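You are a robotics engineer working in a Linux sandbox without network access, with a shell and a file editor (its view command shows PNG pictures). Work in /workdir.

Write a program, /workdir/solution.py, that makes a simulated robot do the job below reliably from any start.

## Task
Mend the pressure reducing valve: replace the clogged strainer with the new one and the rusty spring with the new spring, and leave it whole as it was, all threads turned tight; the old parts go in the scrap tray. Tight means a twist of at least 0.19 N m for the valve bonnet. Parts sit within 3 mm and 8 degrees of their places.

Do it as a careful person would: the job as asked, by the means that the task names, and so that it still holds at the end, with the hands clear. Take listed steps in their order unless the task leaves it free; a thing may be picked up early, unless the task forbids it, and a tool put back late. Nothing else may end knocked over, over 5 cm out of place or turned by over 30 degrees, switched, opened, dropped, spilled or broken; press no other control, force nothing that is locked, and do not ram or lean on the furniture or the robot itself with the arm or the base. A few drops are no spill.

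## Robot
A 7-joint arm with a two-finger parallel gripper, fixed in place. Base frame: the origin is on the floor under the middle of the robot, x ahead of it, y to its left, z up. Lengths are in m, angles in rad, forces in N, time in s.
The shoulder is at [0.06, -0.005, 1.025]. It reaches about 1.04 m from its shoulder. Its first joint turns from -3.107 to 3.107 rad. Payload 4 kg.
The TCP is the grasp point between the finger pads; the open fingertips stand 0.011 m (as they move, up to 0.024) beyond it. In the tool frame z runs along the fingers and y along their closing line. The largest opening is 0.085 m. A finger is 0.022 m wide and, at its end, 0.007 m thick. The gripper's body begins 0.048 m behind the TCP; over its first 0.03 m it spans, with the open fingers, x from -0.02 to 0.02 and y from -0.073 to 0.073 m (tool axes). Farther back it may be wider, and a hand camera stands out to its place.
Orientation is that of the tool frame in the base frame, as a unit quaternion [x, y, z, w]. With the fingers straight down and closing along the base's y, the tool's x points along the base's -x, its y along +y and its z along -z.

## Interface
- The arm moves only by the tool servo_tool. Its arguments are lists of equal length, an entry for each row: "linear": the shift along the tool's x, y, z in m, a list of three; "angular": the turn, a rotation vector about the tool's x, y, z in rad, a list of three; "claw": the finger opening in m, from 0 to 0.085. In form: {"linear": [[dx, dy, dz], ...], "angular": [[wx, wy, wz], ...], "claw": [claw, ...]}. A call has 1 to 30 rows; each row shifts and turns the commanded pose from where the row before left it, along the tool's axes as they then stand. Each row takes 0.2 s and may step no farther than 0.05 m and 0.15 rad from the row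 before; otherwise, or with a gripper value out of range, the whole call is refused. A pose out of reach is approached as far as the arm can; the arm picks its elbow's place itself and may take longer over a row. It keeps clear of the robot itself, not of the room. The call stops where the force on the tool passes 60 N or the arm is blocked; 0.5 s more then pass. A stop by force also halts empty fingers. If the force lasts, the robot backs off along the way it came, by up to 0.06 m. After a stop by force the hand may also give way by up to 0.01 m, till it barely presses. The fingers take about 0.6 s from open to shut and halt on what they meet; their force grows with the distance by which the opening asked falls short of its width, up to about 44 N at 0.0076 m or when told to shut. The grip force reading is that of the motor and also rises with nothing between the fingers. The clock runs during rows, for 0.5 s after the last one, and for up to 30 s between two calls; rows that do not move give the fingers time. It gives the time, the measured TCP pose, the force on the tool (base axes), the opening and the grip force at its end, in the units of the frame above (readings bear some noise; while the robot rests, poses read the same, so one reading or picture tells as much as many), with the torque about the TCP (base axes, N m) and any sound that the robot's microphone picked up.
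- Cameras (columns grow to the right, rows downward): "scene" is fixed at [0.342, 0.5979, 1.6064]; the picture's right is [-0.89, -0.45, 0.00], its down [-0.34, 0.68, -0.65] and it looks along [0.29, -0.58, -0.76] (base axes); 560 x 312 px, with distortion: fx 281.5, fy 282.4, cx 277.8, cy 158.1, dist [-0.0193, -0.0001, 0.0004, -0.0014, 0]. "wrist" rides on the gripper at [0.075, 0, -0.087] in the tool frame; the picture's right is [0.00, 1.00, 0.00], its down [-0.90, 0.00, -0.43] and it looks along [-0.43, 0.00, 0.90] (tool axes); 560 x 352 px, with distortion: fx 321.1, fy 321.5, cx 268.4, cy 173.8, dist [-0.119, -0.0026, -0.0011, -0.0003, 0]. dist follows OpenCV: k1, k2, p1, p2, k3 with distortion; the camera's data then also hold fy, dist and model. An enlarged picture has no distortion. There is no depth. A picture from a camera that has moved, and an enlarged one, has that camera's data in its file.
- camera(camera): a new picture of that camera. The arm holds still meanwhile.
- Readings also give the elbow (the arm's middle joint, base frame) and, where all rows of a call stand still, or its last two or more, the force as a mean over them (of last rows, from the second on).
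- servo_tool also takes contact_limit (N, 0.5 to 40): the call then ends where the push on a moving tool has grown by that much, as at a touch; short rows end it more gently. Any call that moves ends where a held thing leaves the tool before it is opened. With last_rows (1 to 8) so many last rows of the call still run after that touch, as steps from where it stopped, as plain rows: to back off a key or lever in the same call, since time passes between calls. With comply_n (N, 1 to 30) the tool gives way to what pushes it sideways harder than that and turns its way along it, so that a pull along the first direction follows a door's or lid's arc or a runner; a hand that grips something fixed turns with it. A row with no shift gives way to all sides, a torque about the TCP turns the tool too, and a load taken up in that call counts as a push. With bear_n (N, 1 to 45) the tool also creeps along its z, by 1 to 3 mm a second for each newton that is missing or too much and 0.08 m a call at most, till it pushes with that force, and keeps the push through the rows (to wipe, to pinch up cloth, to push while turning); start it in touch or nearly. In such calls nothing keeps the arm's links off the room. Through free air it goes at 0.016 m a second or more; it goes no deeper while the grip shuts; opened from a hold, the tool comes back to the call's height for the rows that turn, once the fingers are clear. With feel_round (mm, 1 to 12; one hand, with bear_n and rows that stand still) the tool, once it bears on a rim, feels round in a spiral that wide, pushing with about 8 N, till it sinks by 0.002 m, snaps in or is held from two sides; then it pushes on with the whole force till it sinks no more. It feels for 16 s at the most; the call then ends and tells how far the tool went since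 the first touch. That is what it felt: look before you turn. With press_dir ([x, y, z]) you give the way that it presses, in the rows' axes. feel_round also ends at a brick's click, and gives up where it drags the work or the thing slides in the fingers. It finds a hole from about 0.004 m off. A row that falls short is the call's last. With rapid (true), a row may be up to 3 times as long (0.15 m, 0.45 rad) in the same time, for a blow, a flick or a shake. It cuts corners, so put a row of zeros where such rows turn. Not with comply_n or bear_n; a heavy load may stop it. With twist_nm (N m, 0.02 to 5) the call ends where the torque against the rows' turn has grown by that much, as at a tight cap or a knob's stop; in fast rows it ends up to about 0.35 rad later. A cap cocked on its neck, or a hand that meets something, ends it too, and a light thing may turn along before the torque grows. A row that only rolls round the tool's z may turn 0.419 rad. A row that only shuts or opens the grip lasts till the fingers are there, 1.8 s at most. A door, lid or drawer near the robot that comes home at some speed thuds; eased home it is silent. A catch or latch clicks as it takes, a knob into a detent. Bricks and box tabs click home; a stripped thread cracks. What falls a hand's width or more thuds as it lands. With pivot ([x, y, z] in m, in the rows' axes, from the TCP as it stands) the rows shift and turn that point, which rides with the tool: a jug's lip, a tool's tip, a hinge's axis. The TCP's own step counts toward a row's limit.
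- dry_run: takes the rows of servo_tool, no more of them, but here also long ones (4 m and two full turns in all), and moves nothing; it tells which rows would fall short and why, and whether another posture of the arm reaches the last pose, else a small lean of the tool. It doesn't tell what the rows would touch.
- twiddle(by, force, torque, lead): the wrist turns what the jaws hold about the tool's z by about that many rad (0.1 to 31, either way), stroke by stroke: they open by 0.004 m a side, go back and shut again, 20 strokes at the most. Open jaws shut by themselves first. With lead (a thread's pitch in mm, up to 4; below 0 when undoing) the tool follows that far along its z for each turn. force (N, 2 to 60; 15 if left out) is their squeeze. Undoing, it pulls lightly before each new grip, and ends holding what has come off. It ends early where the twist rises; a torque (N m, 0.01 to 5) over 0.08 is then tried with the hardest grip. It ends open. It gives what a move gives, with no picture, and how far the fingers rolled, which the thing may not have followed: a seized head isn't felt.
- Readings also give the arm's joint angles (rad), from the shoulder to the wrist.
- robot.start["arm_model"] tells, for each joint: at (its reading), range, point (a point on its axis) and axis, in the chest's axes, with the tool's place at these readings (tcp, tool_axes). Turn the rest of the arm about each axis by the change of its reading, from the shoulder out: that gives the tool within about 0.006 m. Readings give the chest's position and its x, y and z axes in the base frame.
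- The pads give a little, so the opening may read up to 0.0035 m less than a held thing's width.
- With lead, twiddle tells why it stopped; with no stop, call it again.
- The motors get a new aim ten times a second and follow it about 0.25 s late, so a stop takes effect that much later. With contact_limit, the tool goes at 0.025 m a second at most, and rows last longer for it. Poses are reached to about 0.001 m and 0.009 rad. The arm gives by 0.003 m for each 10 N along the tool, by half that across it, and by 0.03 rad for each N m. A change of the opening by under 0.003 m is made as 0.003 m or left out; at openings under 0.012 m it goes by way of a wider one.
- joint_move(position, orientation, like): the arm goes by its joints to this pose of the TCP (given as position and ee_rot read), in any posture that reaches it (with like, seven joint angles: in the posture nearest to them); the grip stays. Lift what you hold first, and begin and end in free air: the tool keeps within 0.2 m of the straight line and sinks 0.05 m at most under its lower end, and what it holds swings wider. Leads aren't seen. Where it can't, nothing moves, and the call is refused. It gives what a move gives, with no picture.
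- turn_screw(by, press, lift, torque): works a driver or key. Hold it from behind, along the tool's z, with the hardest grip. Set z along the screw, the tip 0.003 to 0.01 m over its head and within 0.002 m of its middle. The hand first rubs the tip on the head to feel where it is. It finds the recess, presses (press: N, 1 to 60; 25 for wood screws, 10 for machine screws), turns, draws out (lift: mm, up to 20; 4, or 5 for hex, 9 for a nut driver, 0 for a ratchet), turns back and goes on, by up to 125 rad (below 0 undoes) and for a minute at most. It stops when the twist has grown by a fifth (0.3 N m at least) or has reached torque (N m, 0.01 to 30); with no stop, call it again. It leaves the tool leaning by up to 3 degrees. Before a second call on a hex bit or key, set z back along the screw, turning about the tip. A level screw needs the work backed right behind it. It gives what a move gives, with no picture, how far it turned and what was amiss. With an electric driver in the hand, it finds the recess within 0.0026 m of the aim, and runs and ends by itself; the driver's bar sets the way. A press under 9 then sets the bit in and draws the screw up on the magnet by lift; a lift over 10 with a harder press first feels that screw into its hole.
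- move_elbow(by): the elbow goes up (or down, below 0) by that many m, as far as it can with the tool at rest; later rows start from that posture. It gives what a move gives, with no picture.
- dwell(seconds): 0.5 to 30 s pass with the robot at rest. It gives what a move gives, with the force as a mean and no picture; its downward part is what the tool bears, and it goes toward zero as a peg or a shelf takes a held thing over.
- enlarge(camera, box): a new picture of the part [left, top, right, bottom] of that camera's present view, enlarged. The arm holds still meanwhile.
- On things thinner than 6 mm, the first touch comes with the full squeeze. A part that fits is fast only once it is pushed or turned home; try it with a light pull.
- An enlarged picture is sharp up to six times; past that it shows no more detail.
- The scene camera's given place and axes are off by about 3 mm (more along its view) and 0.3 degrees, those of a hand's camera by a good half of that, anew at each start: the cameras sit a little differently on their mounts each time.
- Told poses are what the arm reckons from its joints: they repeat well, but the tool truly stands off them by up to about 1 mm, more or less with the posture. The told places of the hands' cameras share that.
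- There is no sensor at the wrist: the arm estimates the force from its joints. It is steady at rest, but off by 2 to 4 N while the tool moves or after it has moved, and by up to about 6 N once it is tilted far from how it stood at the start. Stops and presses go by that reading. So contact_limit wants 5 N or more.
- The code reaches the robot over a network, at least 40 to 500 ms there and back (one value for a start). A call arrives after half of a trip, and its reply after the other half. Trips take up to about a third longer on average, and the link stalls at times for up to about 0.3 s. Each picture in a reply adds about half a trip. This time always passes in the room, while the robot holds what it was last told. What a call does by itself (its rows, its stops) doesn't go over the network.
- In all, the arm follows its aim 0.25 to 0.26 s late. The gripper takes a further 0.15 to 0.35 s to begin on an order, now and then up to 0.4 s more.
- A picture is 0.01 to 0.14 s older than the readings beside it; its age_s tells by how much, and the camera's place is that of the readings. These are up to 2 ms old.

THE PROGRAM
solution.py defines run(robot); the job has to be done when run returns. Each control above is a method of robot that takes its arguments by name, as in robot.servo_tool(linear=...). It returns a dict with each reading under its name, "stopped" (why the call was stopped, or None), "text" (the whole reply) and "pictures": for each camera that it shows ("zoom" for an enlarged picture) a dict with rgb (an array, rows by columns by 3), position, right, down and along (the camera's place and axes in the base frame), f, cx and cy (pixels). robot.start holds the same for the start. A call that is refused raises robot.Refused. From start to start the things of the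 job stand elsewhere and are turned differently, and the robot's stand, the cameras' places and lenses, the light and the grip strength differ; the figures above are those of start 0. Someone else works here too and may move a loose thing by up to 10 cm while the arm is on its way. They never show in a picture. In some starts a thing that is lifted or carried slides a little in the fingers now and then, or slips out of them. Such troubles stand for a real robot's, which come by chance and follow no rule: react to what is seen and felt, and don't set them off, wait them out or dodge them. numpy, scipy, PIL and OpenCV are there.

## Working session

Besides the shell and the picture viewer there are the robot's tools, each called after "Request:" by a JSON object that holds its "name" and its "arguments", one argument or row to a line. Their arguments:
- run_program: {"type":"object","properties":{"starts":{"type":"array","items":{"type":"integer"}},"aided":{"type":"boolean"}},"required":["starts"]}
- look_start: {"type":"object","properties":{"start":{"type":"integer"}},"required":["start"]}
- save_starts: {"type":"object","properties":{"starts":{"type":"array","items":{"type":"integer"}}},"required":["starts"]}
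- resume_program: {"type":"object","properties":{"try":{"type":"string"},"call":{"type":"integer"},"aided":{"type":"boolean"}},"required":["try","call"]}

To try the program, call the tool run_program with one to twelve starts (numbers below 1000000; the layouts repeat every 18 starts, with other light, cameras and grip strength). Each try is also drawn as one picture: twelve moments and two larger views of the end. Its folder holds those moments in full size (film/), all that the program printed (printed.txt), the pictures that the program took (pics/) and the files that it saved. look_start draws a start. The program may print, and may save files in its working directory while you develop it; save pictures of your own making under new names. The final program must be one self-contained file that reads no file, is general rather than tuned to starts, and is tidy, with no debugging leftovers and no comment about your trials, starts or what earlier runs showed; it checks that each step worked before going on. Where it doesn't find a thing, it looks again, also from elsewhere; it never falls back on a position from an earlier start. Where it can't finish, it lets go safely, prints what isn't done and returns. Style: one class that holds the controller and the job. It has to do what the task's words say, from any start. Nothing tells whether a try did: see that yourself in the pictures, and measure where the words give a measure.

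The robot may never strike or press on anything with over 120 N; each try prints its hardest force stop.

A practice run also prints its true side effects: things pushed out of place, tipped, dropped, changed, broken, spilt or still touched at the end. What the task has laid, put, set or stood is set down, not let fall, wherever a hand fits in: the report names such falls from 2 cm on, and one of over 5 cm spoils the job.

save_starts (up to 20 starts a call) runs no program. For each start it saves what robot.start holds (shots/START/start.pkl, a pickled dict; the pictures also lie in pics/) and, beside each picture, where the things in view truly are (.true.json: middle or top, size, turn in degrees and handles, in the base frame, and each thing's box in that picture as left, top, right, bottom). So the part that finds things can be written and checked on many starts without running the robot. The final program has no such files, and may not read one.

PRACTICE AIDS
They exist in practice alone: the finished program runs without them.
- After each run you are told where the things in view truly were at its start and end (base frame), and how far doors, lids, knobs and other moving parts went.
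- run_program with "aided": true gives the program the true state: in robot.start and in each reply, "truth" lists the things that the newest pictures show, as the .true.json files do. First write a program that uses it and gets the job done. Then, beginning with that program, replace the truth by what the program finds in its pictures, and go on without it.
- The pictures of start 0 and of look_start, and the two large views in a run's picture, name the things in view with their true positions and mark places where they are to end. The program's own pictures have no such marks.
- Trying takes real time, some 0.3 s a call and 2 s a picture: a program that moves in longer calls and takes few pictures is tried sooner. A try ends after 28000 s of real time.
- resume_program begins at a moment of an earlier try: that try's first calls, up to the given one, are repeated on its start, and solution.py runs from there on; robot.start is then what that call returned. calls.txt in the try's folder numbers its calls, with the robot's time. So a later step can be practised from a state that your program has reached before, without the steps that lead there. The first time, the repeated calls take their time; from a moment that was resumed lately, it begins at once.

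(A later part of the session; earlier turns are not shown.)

```bash
cd /workdir; ls; ls dev; ls runs | tail -30; wc -l dev/main.py
```

```text
dev
pics
runs
shots
solution.py
start0
a.png
b.png
base.py
bonnet.png
c.png
cam.py
cartridge.png
col.py
e1.py
e10.py
e11.py
e12.py
e2.py
e3.py
e4.py
e5.py
e6.py
e7.py
e8.py
e9.py
ed.py
exp_bonnet.py
hand_front.png
hand_side.png
harness.py
kin.py
lg.sh
m_scene0.png
m_scene1.png
m_wrist0.png
m_wrist1.png
main.py
main_030.py
main_035.py
main_036.py
main_038.py
main_045.py
meas.py
mont.py
o0.txt
o1.txt
o_body.png
o_clog.png
o_str.png
off.py
offs.py
ops.py
plate.png
s_cart.png
s_plate.png
s_sprz.png
s_strz.png
t1.py
t10.py
t11.py
t2.py
t3.py
t4.py
t5.py
t6.py
t7.py
t8.py
t9.py
tile.py
tools.py
v1.py
v2.py
x1.py
044_start12
044_start14
044_start4
044_start8
045_start131
045_start132
045_start133
045_start134
045_start135
045_start136
045_start137
045_start138
045_start139
045_start140
045_start141
045_start142
046_start143
046_start144
046_start145
046_start146
046_start147
046_start148
046_start149
046_start150
046_start151
046_start152
046_start153
046_start154
047_start145
047_start154
1654 dev/main.py
```

```bash
cd /workdir; sed -n 1,520p dev/main.py
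```

```text
"""Mends the pressure reducing valve: new strainer, new spring, bonnet tight, old parts in the tray.

Every part is a solid of revolution. Its pose is found by fitting its outline to the edges in the
hand camera's pictures. A height map of the bench tells where the hand may grip, travel and set down.
"""
from collections import Counter, namedtuple
from functools import cache
from itertools import islice, product
from types import SimpleNamespace

import cv2
import numpy as np
from scipy.spatial.transform import Rotation

MM = 0.001
DEG = np.pi / 180
TURN = 2 * np.pi
UP = np.array([0.0, 0.0, 1.0])

# Heights of the workplace's surfaces, and footprints of the things on it.
BENCH, STAND, BOARD, TRAY_FLOOR, TRAY_RIM = 0.740, 0.748, 0.757, 0.744, 0.770
STAND_SIZE, BOARD_SIZE, TRAY_SIZE = (0.14, 0.22), (0.17, 0.24), (0.15, 0.19)

# Colours as (log red/green, log blue/green, log brightness) less the bench's: means and spreads.
TINTS = {
    "bench": [((0.0, 0.0, -0.2), (0.035, 0.04, 0.6))],
    "yellow": [((0.26, -0.15, 0.25), (0.06, 0.07, 0.3)), ((0.1, -0.1, 0.45), (0.06, 0.07, 0.15)),
               ((0.28, -0.4, -0.4), (0.09, 0.13, 0.6))],
    "grey": [((0.12, 0.15, -0.5), (0.05, 0.06, 1.2)), ((0.16, 0.05, 0.1), (0.05, 0.06, 0.6))],
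    "green": [((-0.25, -0.15, 0.0), (0.08, 0.08, 0.6)), ((-0.6, -0.38, -0.7), (0.2, 0.14, 0.9))],
    "red": [((0.85, 0.13, 0.0), (0.25, 0.08, 0.5))],
    "rust": [((0.68, -0.3, -0.8), (0.15, 0.12, 0.7)), ((0.6, -0.08, -2.2), (0.12, 0.1, 0.4))],
}

Pose = namedtuple("Pose", "foot axis")
Part = namedtuple("Part", "name corners height radius tints width hold seat rests pitch socket pin")


def make_part(name, outline, tints=(), width=0, hold=0, seat=0.0, rests=(0,), pitch=0, socket=0.0, pin=0):
    """A solid of revolution.

    outline: (radius, height) corners in mm, anticlockwise; width, hold: how wide it is where the
    fingers take it and how far up that is, in mm; seat: the height of its foot in the valve;
    rests: the tilts in degrees at which it lies still on a flat surface; pitch: of a spring's coils;
    socket: the height below which the valve hides it; pin: how much of its top bears no weight, in mm.
    """
    radii, heights = zip(*outline)
    return Part(name, tuple(outline), (max(heights) + min(heights)) * MM, max(radii) * MM, tints, width * MM,
                hold * MM, seat, tuple(rest * DEG for rest in rests), pitch * MM, socket, pin * MM)


SIEVE = [(15.6, 0), (18.8, 0), (18.8, 4), (18.8, 30), (18.8, 34), (15.6, 34)]
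COIL = [(9, 2.5), (12.4, 2.5), (12.4, 37.5), (9, 37.5)]
OLD_STRAINER = make_part("clogged strainer", SIEVE, ("rust",), 38, 27, 0.792, (0, 90), socket=0.810)
NEW_STRAINER = make_part("new strainer", SIEVE, ("grey",), 38, 27, 0.792, (0, 90), socket=0.810)
OLD_SPRING = make_part("rusty spring", COIL, ("rust",), 26, 25, 0.835, (0, 90), 5.5)
NEW_SPRING = make_part("new spring", COIL, ("shiny",), 26, 25, 0.835, (0, 90), 5.5)
CARTRIDGE = make_part(
    "valve cartridge",
    [(0, 0), (12.5, 0), (14.7, 3), (14.7, 11.5), (12.3, 12.3), (12.3, 22.5), (14.7, 23), (14.7, 31),
     (20.4, 31), (20.4, 38), (20.4, 40), (7.9, 40), (7.9, 51.5), (6.2, 54), (0, 54)],
    ("grey", "yellow"), 41, 36, 0.795, (0, 78, 135, 180), socket=0.826)
PLATE = make_part(
    "spring plate",
    [(0, 0), (6.2, 0), (7.9, 2.3), (7.9, 9), (14.5, 9), (14.5, 17.8), (5, 18), (5, 23), (0, 23)],
    ("green",), 29, 14, 0.866, (0, 47, 90, 180), pin=5)
BONNET = make_part(
    "valve bonnet",
    [(25, 0), (29, 0), (29, 13), (26, 14), (26, 41), (21, 51), (21, 95), (18, 98), (13.3, 98),
     (13.3, 107), (12, 109), (0, 109), (0, 92), (17, 92), (17, 48), (25, 38)],
    ("grey", "green"), 43, 64, 0.798, (0, 96, 112, 180))
BODY = make_part("valve body", [(0, 0), (27, 0), (27, 17), (25.8, 20), (21.2, 20), (19.7, 18.5),
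                                (19.7, 2), (0, 2)], ("yellow",), seat=0.790)


def outline_of(part):
    return np.array(part.corners) * MM


@cache
def section_of(part):
    """The part's cut as a picture, four pixels to the millimetre and a little thinner than it is."""
    section = np.zeros((480, 140), np.uint8)
    cv2.fillPoly(section, [np.round(np.array(part.corners) * 4 + (4, 8)).astype(np.int32)], 1)
    section = cv2.erode(section, np.ones((5, 5), np.uint8))
    section[:, 4:7] = section[:, 7:8]
    return section.astype(np.float32)


def unit(v):
    return v / np.linalg.norm(v, axis=-1, keepdims=True)


def heading(angle):
    return np.array([np.cos(angle), np.sin(angle), 0.0])


def wrap(angle):
    return (angle + np.pi) % TURN - np.pi


def tilt_of(pose):
    return np.arccos(np.clip(pose.axis[2], -1, 1))


def along(pose, height):
    return pose.foot + pose.axis * height


def middle(part, pose):
    return along(pose, part.height / 2)


def frame(axis):
    """Columns: two directions across the axis, and the axis."""
    side = unit(np.cross(axis, (0.4, 0.6, 0.7)))
    return np.column_stack([side, np.cross(axis, side), axis])


def revolve(r, h, angle):
    return np.stack(np.broadcast_arrays(r * np.cos(angle), r * np.sin(angle), h), -1).reshape(-1, 3)


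def circle(r, spacing):
    return np.linspace(0, TURN, max(8, int(TURN * r / spacing)), endpoint=False)


def stretches(part, spacing):
    """For each stretch of the outline: its direction, and (radius, height) points along it."""
    for a, b in zip(outline_of(part), np.roll(outline_of(part), -1, 0)):
        if max(a[0], b[0]) > 0:
            count = max(1, round(np.linalg.norm(b - a) / spacing))
            yield unit(b - a), a + (b - a) * (np.arange(count)[:, None] + 0.5) / count


def skin(part, pose, spacing):
    """Points all over a part's surface."""
    rings = [*outline_of(part), *(rh for _, run in stretches(part, spacing) for rh in run)]
    points = np.vstack([revolve(r, h, circle(r, spacing)) for r, h in rings])
    return pose.foot + points @ frame(pose.axis).T


def top_of(part, pose):
    return skin(part, pose, 5 * MM)[:, 2].max()


def in_sight(part, points, eye):
    """Which points the part itself leaves visible; points and eye are in the part's axes."""
    steps = np.linspace(0.2, 1, 28) ** 2 * np.hypot(part.height, 2 * part.radius) - 1.5 * MM
    rays = points[:, None] + unit(eye - points)[:, None] * steps[:, None]
    cells = np.stack([np.hypot(rays[..., 0], rays[..., 1]), rays[..., 2]], -1) * 4 / MM + (4, 8)
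    return lookup(section_of(part), cells).max(1) < 0.5


def outline_curves(part, eye, spacing):
    """The rims of a solid, and its silhouettes for an eye given in its own axes."""
    away, bearing = np.hypot(eye[0], eye[1]) + 1e-9, np.arctan2(eye[1], eye[0])
    for r, h in filter(first, outline_of(part)):
        angle = circle(r, spacing)
        yield revolve(r, h, angle), revolve(1, 0, angle + np.pi / 2)
    for (dr, dh), run in stretches(part, spacing / 2):
        if dh > 0.5:
            cosine = (run[:, 0] + dr / dh * (eye[2] - run[:, 1])) / away
            r, h = run[np.abs(cosine) < 1].T
            for sign in (-1, 1):
                angle = bearing + sign * np.arccos(cosine[np.abs(cosine) < 1])
                yield revolve(r, h, angle), revolve(dr, dh, angle)


def coil_curves(part, spacing):
    """The two edges of a spring's wire."""
    turns = np.arange(0.1, part.height / part.pitch - 0.1, spacing / (TURN * part.radius))
    for angle in (TURN * turns, TURN * turns + np.pi):
        yield (revolve(part.radius, turns * part.pitch, angle),
               revolve(1, part.pitch / (TURN * part.radius), angle + np.pi / 2))


def contour(part, pose, view, spacing, coils=False):
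    """Points and tangents of the edges that show from the eye; from the side, a spring shows as coils."""
    axes = frame(pose.axis)
    eye = (view.eye - pose.foot) @ axes
    coils = coils and part.pitch and np.hypot(eye[0], eye[1]) > 1.4 * abs(eye[2] - part.height / 2)
    curves = coil_curves(part, spacing) if coils else outline_curves(part, eye, spacing)
    points, tangents = map(np.vstack, zip(*curves))
    seen = in_sight(part, points, eye) & (np.abs(np.sum(tangents * unit(eye - points), 1)) < 0.9)
    if coils:
        seen &= np.sum(points[:, :2] * (eye - points)[:, :2], 1) > 0
    return pose.foot + points[seen] @ axes.T, tangents[seen] @ axes.T


def face(part, pose, view):
    """Points spread over the surface that shows from the eye."""
    axes = frame(pose.axis)
    spacing = part.radius / 3
    eye = (view.eye - pose.foot) @ axes
    points = []
    for (dr, dh), run in stretches(part, spacing):
        for r, h in run:
            angle = circle(r, spacing)
            ring = revolve(r, h, angle)
            points.append(ring[np.sum(unit(eye - ring) * revolve(dh, -dr, angle), 1) > 0.45])
    points = np.vstack(points)
    return pose.foot + points[in_sight(part, points, eye)] @ axes.T


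def resting(part, xy, ground, tilt, bearing):
    """The pose of a part that rests on level ground with its middle over xy."""
    axis = heading(bearing) * np.sin(tilt) + UP * np.cos(tilt)
    low = np.min(np.minimum(outline_of(part), (np.inf, part.height - part.pin)) @ (-np.sin(tilt), np.cos(tilt)))
    foot = np.array([*xy[:2], 0.0]) - axis * part.height / 2
    foot[2] = ground - (low if tilt else 0)
    return Pose(foot, axis)


def lookup(image, uv):
    """Reads an image at pixel positions; 0 outside it."""
    count = uv.size // 2
    flat = np.zeros((count // 256 + 1, 256, 2), np.float32)
    flat.reshape(-1, 2)[:count] = uv.reshape(-1, 2)
    values = cv2.remap(image, flat, None, cv2.INTER_LINEAR).reshape(-1, *image.shape[2:])
    return values[:count].reshape(uv.shape[:-1] + image.shape[2:])


def project(view, points):
    local = (points - view.eye) @ view.axes.T
    return local[..., :2] / np.maximum(local[..., 2:], 0.01) * view.focal + view.centre


def normals_in(view, points, tangents):
    step = unit(project(view, points + tangents * 1e-4) - project(view, points) + 1e-12)
    return np.stack([-step[:, 1], step[:, 0]], -1)


def chroma(rgb):
    logs = np.log(cv2.GaussianBlur(rgb.astype(np.float32), (0, 0), 1.2) + 6)
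    return np.stack([logs[..., 0] - logs[..., 1], logs[..., 2] - logs[..., 1], logs.mean(2)], -1)


def bench_tone(rgb):
    """The bench's colour: that of the widest greenish area in a picture."""
    tones = chroma(rgb).reshape(-1, 3)
    tones = tones[tones[:, 2] > 4]
    greenish = tones[:, 0] + tones[:, 1] / 2
    return np.median(tones[greenish < np.percentile(greenish, 10) + 0.05], 0)


def disc(radius):
    return cv2.getStructuringElement(cv2.MORPH_ELLIPSE, (2 * round(radius) + 1,) * 2)


def make_view(picture, tone, distance):
    """A picture's camera, its edges (as a structure tensor) and the share of each tint.

    clear marks the pixels that nothing known hides; valve is where the valve's axis stands.
    """
    rgb, scale = picture["rgb"], picture["f"] / distance
    logs = np.log(cv2.GaussianBlur(rgb.astype(np.float32), (0, 0), 1.0) + 25)
    light = logs.mean(2)
    layers = light[..., None] + 5 * cv2.GaussianBlur(logs - light[..., None], (0, 0), 1.0)
    gx, gy = cv2.Sobel(layers, -1, 1, 0, scale=1 / 8), cv2.Sobel(layers, -1, 0, 1, scale=1 / 8)
    tensor = np.stack([(gx * gx).mean(2), (gx * gy).mean(2), (gy * gy).mean(2)], -1)
    tones = chroma(rgb) - tone
    odds = {name: sum((1 + np.sum(((tones - mean) / spread) ** 2, 2) / 6) ** -5 for mean, spread in modes)
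            for name, modes in TINTS.items()}
    odds["bench"] *= rgb[..., 0] < 235
    total = sum(odds.values())
    tints = {name: (value / total).astype(np.float32) for name, value in odds.items()}
    ridges = cv2.morphologyEx(light, cv2.MORPH_TOPHAT, disc(7 * MM * scale)) ** 2
    tints["shiny"] = cv2.morphologyEx(tints["grey"] * ridges / (ridges + 0.15 ** 2), cv2.MORPH_CLOSE,
                                      disc(3 * MM * scale))
    return SimpleNamespace(
        eye=np.array(picture["position"], float),
        axes=np.array([picture["right"], picture["down"], picture["along"]], float),
        focal=np.array([picture["f"], picture.get("fy", picture["f"])]),
        centre=np.array([picture["cx"], picture["cy"]]), scale=scale, tensor=tensor, spread={},
        tints={name: cv2.GaussianBlur(share, (0, 0), MM * scale) for name, share in tints.items()},
        clear=np.ones(rgb.shape[:2], np.float32), valve=(np.inf, np.inf))


def blot_out(view, points):
    """Marks as hidden what some convex thing covers in a view."""
    if np.all((points - view.eye) @ view.axes[2] < 0.02):
        return
    hull = cv2.convexHull(np.clip(project(view, points), -9000, 9000).round().astype(np.int32))
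    cv2.fillConvexPoly(view.clear, hull, 0)
    cv2.polylines(view.clear, [hull], True, 0, max(3, round(3 * MM * view.scale)))


def edginess(tensor, normal):
    """From 0 to 1, how clearly an edge with that normal shows; and how steep it is."""
    total = tensor[..., 0] + tensor[..., 2]
    across = (tensor[..., 0] * normal[..., 0] ** 2 + tensor[..., 2] * normal[..., 1] ** 2
              + 2 * tensor[..., 1] * normal[..., 0] * normal[..., 1])
    return np.maximum(5 * across - 4 * total, 0) / (total + 0.025 ** 2), np.sqrt(total)


def spread_edges(view, pixels):
    """Edginess for twelve directions, each spread over some pixels."""
    if pixels not in view.spread:
        smooth = cv2.GaussianBlur(view.tensor, (0, 0), 0.5 + pixels / 4)
        layers = [edginess(smooth, heading(k * np.pi / 12))[0].astype(np.float32) for k in range(12)]
        view.spread[pixels] = [cv2.dilate(layer, disc(pixels)) for layer in layers]
    return view.spread[pixels]


def exposure(view, part, points):
    """Weights for points on a part: none for those down in the valve, equal shares for the rest."""
    x, y, z = np.moveaxis(points - (*view.valve, part.socket), -1, 0)
    outside = (z > 0) | (x * x + y * y > 0.028 ** 2)
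    return outside / np.maximum(outside.sum(-1, keepdims=True), 0.3 * outside.shape[-1])


def rate(views, part, pose, shifts, leeway):
    """For each shift of the pose: how well the edges agree, and how well the colours do."""
    edges, colours, shown = (np.zeros(len(shifts)) for _ in range(3))
    for view in views:
        points, tangents = contour(part, pose, view, part.radius / 4, coils=True)
        normals = normals_in(view, points, tangents)
        bins = np.round(np.arctan2(normals[:, 1], normals[:, 0]) * 12 / np.pi).astype(int) % 12
        points = points + shifts[:, None]
        uv = project(view, points)
        clear = lookup(view.clear, uv) * exposure(view, part, points)
        layers = spread_edges(view, round(leeway * view.scale))
        for k in np.unique(bins):
            along_it, across_it = (lookup(layers[turn % 12], uv[:, bins == k]) for turn in (k, k + 6))
            edges += np.sum((along_it - 0.4 * across_it) * clear[:, bins == k], 1)
        points = face(part, pose, view) + shifts[:, None]
        uv = project(view, points)
        tinted = sum(lookup(view.tints[tint], uv) for tint in part.tints)
        colours += np.sum(tinted * exposure(view, part, points), 1) * clear.sum(1)
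        shown += clear.sum(1)
    shown = np.maximum(shown, 0.7)
    return edges / shown, colours / shown


def merit(edges, colours):
    return edges * (0.1 + 0.9 * colours ** 0.7)


def refine(views, part, pose, slack):
    """Draws the part's contour onto the nearest edges.

    slack: how far the pose may shift along the axes (mm) and turn about them (degrees).
    """
    prior = np.diag((np.array(slack) * np.repeat([MM, DEG], 3)) ** -2.0)
    moved = np.zeros(6)
    for reach in np.array([2, 1.4, 1, 0.7, 0.5, 0.4, 0.4]) * MM:
        centre = middle(part, pose)
        normal, pull = prior.copy(), -prior @ moved
        for view in views:
            points, tangents = contour(part, pose, view, part.radius / 8)
            normals, uv = normals_in(view, points, tangents), project(view, points)
            scale = view.focal[0] / ((points - view.eye) @ view.axes[2])
            offsets = np.linspace(-2.5, 2.5, 21) * np.maximum(reach, 1 / scale[:, None])
            probes = uv[:, None] + normals[:, None] * (offsets * scale[:, None])[..., None]
            clarity, steepness = edginess(lookup(view.tensor, probes), normals[:, None])
            clarity *= np.exp(-np.linspace(-2.5, 2.5, 21) ** 2 / 2) * lookup(view.clear, probes)
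            votes = clarity * steepness ** 2 + 1e-12
            misses = np.sum(votes * offsets, 1) / votes.sum(1)
            weights = clarity.max(1) * 30 * exposure(view, part, points) / (0.4 * MM + reach / 2) ** 2
            outward = normals @ view.axes[:2]
            outward -= np.sum(normals * (uv - view.centre) / view.focal, 1)[:, None] * view.axes[2]
            rows = np.hstack([outward, np.cross(points - centre, outward)])
            normal += rows.T @ (rows * weights[:, None])
            pull += rows.T @ (misses * weights)
        step = np.linalg.solve(normal, pull)
        moved += step
        axis = Rotation.from_rotvec(step[3:]).apply(pose.axis)
        pose = Pose(centre + step[:3] - axis * part.height / 2, axis)
    return pose


def grid(span, step, heights=(0,)):
    ticks = np.arange(-round(span / step), round(span / step) + 1) * step
    return np.stack(np.meshgrid(ticks, ticks, heights), -1).reshape(-1, 3)


def likely_shifts(views, part, point, shifts, count):
    """Those shifts of a point that best bring it onto the part's colours in all views."""
    shares = []
    for view in views:
        tinted = cv2.blur(sum(view.tints[tint] for tint in part.tints), (round(2 * part.radius * view.scale),) * 2)
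        shares.append(lookup(tinted, project(view, point + shifts)))
    return shifts[np.argsort(-np.min(shares, 0))[:count]]


def search(views, part, guesses, shifts, leeway):
    """Each guessed pose under the shift that suits it best, with its merit; the best first."""
    found = []
    for guess in guesses:
        scores = merit(*rate(views, part, guess, shifts, leeway))
        found.append((scores.max(), guess._replace(foot=guess.foot + shifts[scores.argmax()])))
    return sorted(found, key=first, reverse=True)


def verdict(views, part, pose):
    return merit(*rate(views, part, pose, np.zeros((1, 3)), 0.6 * MM))[0]


def best_fit(views, part, rough, slack):
    """Refines each of some rough finds; the best outcome, with its merit."""
    poses = [refine(views, part, pose, slack) for _, pose in rough]
    return max(((verdict(views, part, pose), pose) for pose in poses), key=first)


def block(x, y, z, spacing=1e3):
    """Points through a box given by its bounds in mm; just its corners unless a spacing is given."""
    ticks = [np.linspace(low, high, int(np.ceil(abs(high - low) / spacing)) + 1) for low, high in (x, y, z)]
    return np.stack(np.meshgrid(*ticks), -1).reshape(-1, 3) * MM


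def tip_length(gap):
    """How far the fingertips stand beyond the TCP at an opening."""
    return np.sqrt(0.0571 ** 2 - (gap / 2 - 0.005) ** 2) - 0.0326


def finger_blocks(gap):
    """The fingers and their links as boxes: x, y and z bounds in mm in the tool frame."""
    half, tip = gap / 2 / MM, tip_length(gap) / MM
    boxes = [((-11, 11), (half, half + 7), (-20, tip)), ((-11, 11), (half, half + 14), (-20, tip - 6.5)),
             ((-19, 19), (half + 4, half + 26), (-48, tip - 36)), ((-19, 19), (5, 70), (-80, -46))]
    return boxes + [(x, (-y[1], -y[0]), z) for x, y, z in boxes]


# The rest of the hand in the tool frame: palm, cable box, camera, wrist module and wrist.
HAND_BLOCKS = [((-37, 37), (-42, 42), (-145, -75)), ((-58, -35), (-20, 20), (-120, -83)),
               ((60, 98), (-15, 15), (-115, -80)), ((30, 77), (-47, 47), (-165, -138)),
               ((-48, 48), (-48, 48), (-330, -145))]

# The valve's stand about the valve's axis, from the bench up: x toward its front, y along its pipes.
STAND_BLOCKS = [((-70, 70), (-110, 110), (0, 8)), ((-20, 20), (-100, 100), (0, 59)),
                ((-27, 27), (70, 90), (0, 62)), ((-27, 27), (-90, -70), (0, 62)),
                ((-30, 30), (-30, 30), (0, 56)), ((30, 56), (-20, 20), (0, 60))]

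SHOULDER = np.array([0.06, -0.005, 1.025])
UPPER_ARM, FOREARM, HAND_LENGTH, ARM_SPAN = 0.421, 0.314, 0.31, (0.275, 0.715)
WRIST_BEND, WRIST_TURN = 1.95, 2.7
CAMERA_LEAN = 25.5 * DEG
ROCKING = 12 * DEG
OPEN = 0.085
THREAD_PITCH, THREAD_TURNS = 2 * MM, 4.0
WHOLE = [NEW_STRAINER, CARTRIDGE, NEW_SPRING, PLATE, BONNET]
SCRAP = [OLD_SPRING, OLD_STRAINER]
MOST_STEPS, MOST_FAILURES, MOST_SEARCHES = 100, 9, 3

# How far a sight of a part corrects the valve's axis, and how far off that axis a part may sit.
AXIS_TRUST, OFF_AXIS = {BODY: 0.7, BONNET: 0.8}, 1.3 * MM

# Twists in N m: the bonnet is tight at the firm one, or at the least one if that lasts while the fingers
# slip. Undoing stops at the breakaway one, and at the light one near the thread's end.
FIRM_TWIST, LEAST_TWIST, BREAKAWAY_TWIST, LIGHT_TWIST = 0.6, 0.28, 1.5, 0.45

# Merits from which a part counts as plainly seen, and as seen at all.
PLAIN, FAINT = 0.55, 0.38

# The slack of a fit that keeps a part's height and tilt.
ON_THE_LEVEL = (9, 9, 0.1, 0.1, 0.1, 20)

# The map of the bench: its corner, its cells' size and their number along x and y.
MAP_CORNER, CELL, MAP_SHAPE = np.array([0.2, -0.85]), 2 * MM, (440, 800)
MAP_XY = MAP_CORNER + np.stack(np.indices(MAP_SHAPE), -1) * CELL
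MAP_LEVELS = {"bench": (BENCH,), "yellow": (BENCH, BOARD), "red": (BENCH, TRAY_RIM), "grey": (STAND,),
              "green": (BOARD,), "rust": (BOARD,), "shiny": (BOARD,)}

# The hand with its closing line level: the camera stands out toward the heading; the fingers
# point straight down at lean 0, and more and more toward the heading as the lean grows.
Stance = namedtuple("Stance", "position heading lean")
Slab = namedtuple("Slab", "centre angle size")
HOME = Stance(np.array([0.52, 0.0, 1.15]), 0.0, 0.0)

# Further surveys: how far ahead and aside the camera goes, and how far it turns outward.
OTHER_LOOKOUTS = [(-0.06, 0.06, 0.0), (0.12, -0.06, 15 * DEG)]


def tool_axes(stance):
    return Rotation.from_euler("ZYX", [stance.heading, -stance.lean, np.pi]).as_matrix()


def bearing_of(point):
    return np.arctan2(point[1] - SHOULDER[1], point[0] - SHOULDER[0])


def turn_of(stance):
    """How far the wrist is turned from the middle of its range."""
    return wrap(stance.heading - bearing_of(stance.position))


def raised(stance, by):
    return stance._replace(position=stance.position + UP * by)


def at_height(stance, height):
    return raised(stance, height - stance.position[2])


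def within_reach(stance):
    """Whether the arm gets there with its elbow up and its upper arm sloping forward."""
    fingers = tool_axes(stance)[:, 2]
    wrist = stance.position - fingers * HAND_LENGTH - SHOULDER
    span = np.linalg.norm(wrist)
    if not ARM_SPAN[0] < span < ARM_SPAN[1] or abs(turn_of(stance)) > WRIST_TURN:
        return False
    outward, rise = heading(np.arctan2(wrist[1], wrist[0])), np.arcsin(wrist[2] / span)
    rise += np.arccos((span ** 2 + UPPER_ARM ** 2 - FOREARM ** 2) / (2 * span * UPPER_ARM))
    forearm = unit(wrist - (outward * np.cos(rise) + UP * np.sin(rise)) * UPPER_ARM)
    return rise < 75 * DEG and forearm @ fingers > np.cos(WRIST_BEND)


def between(start, end, step, turn_step):
    """The stances on the straight way from one to another, without the wrist passing its stop."""
    begin, last = (bearing_of(stance.position) + turn_of(stance) for stance in (start, end))
    shift, turn, lean = end.position - start.position, last - begin, end.lean - start.lean
    count = int(max(np.linalg.norm(shift) / step, np.hypot(turn, lean) / turn_step)) + 1
    return [Stance(start.position + shift * t, begin + turn * t, start.lean + lean * t)
            for t in np.arange(1, count + 1) / count]


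def through(stops, step, turn_step):
    """The stances along some stops, the first one included."""
    way = stops[:1]
```

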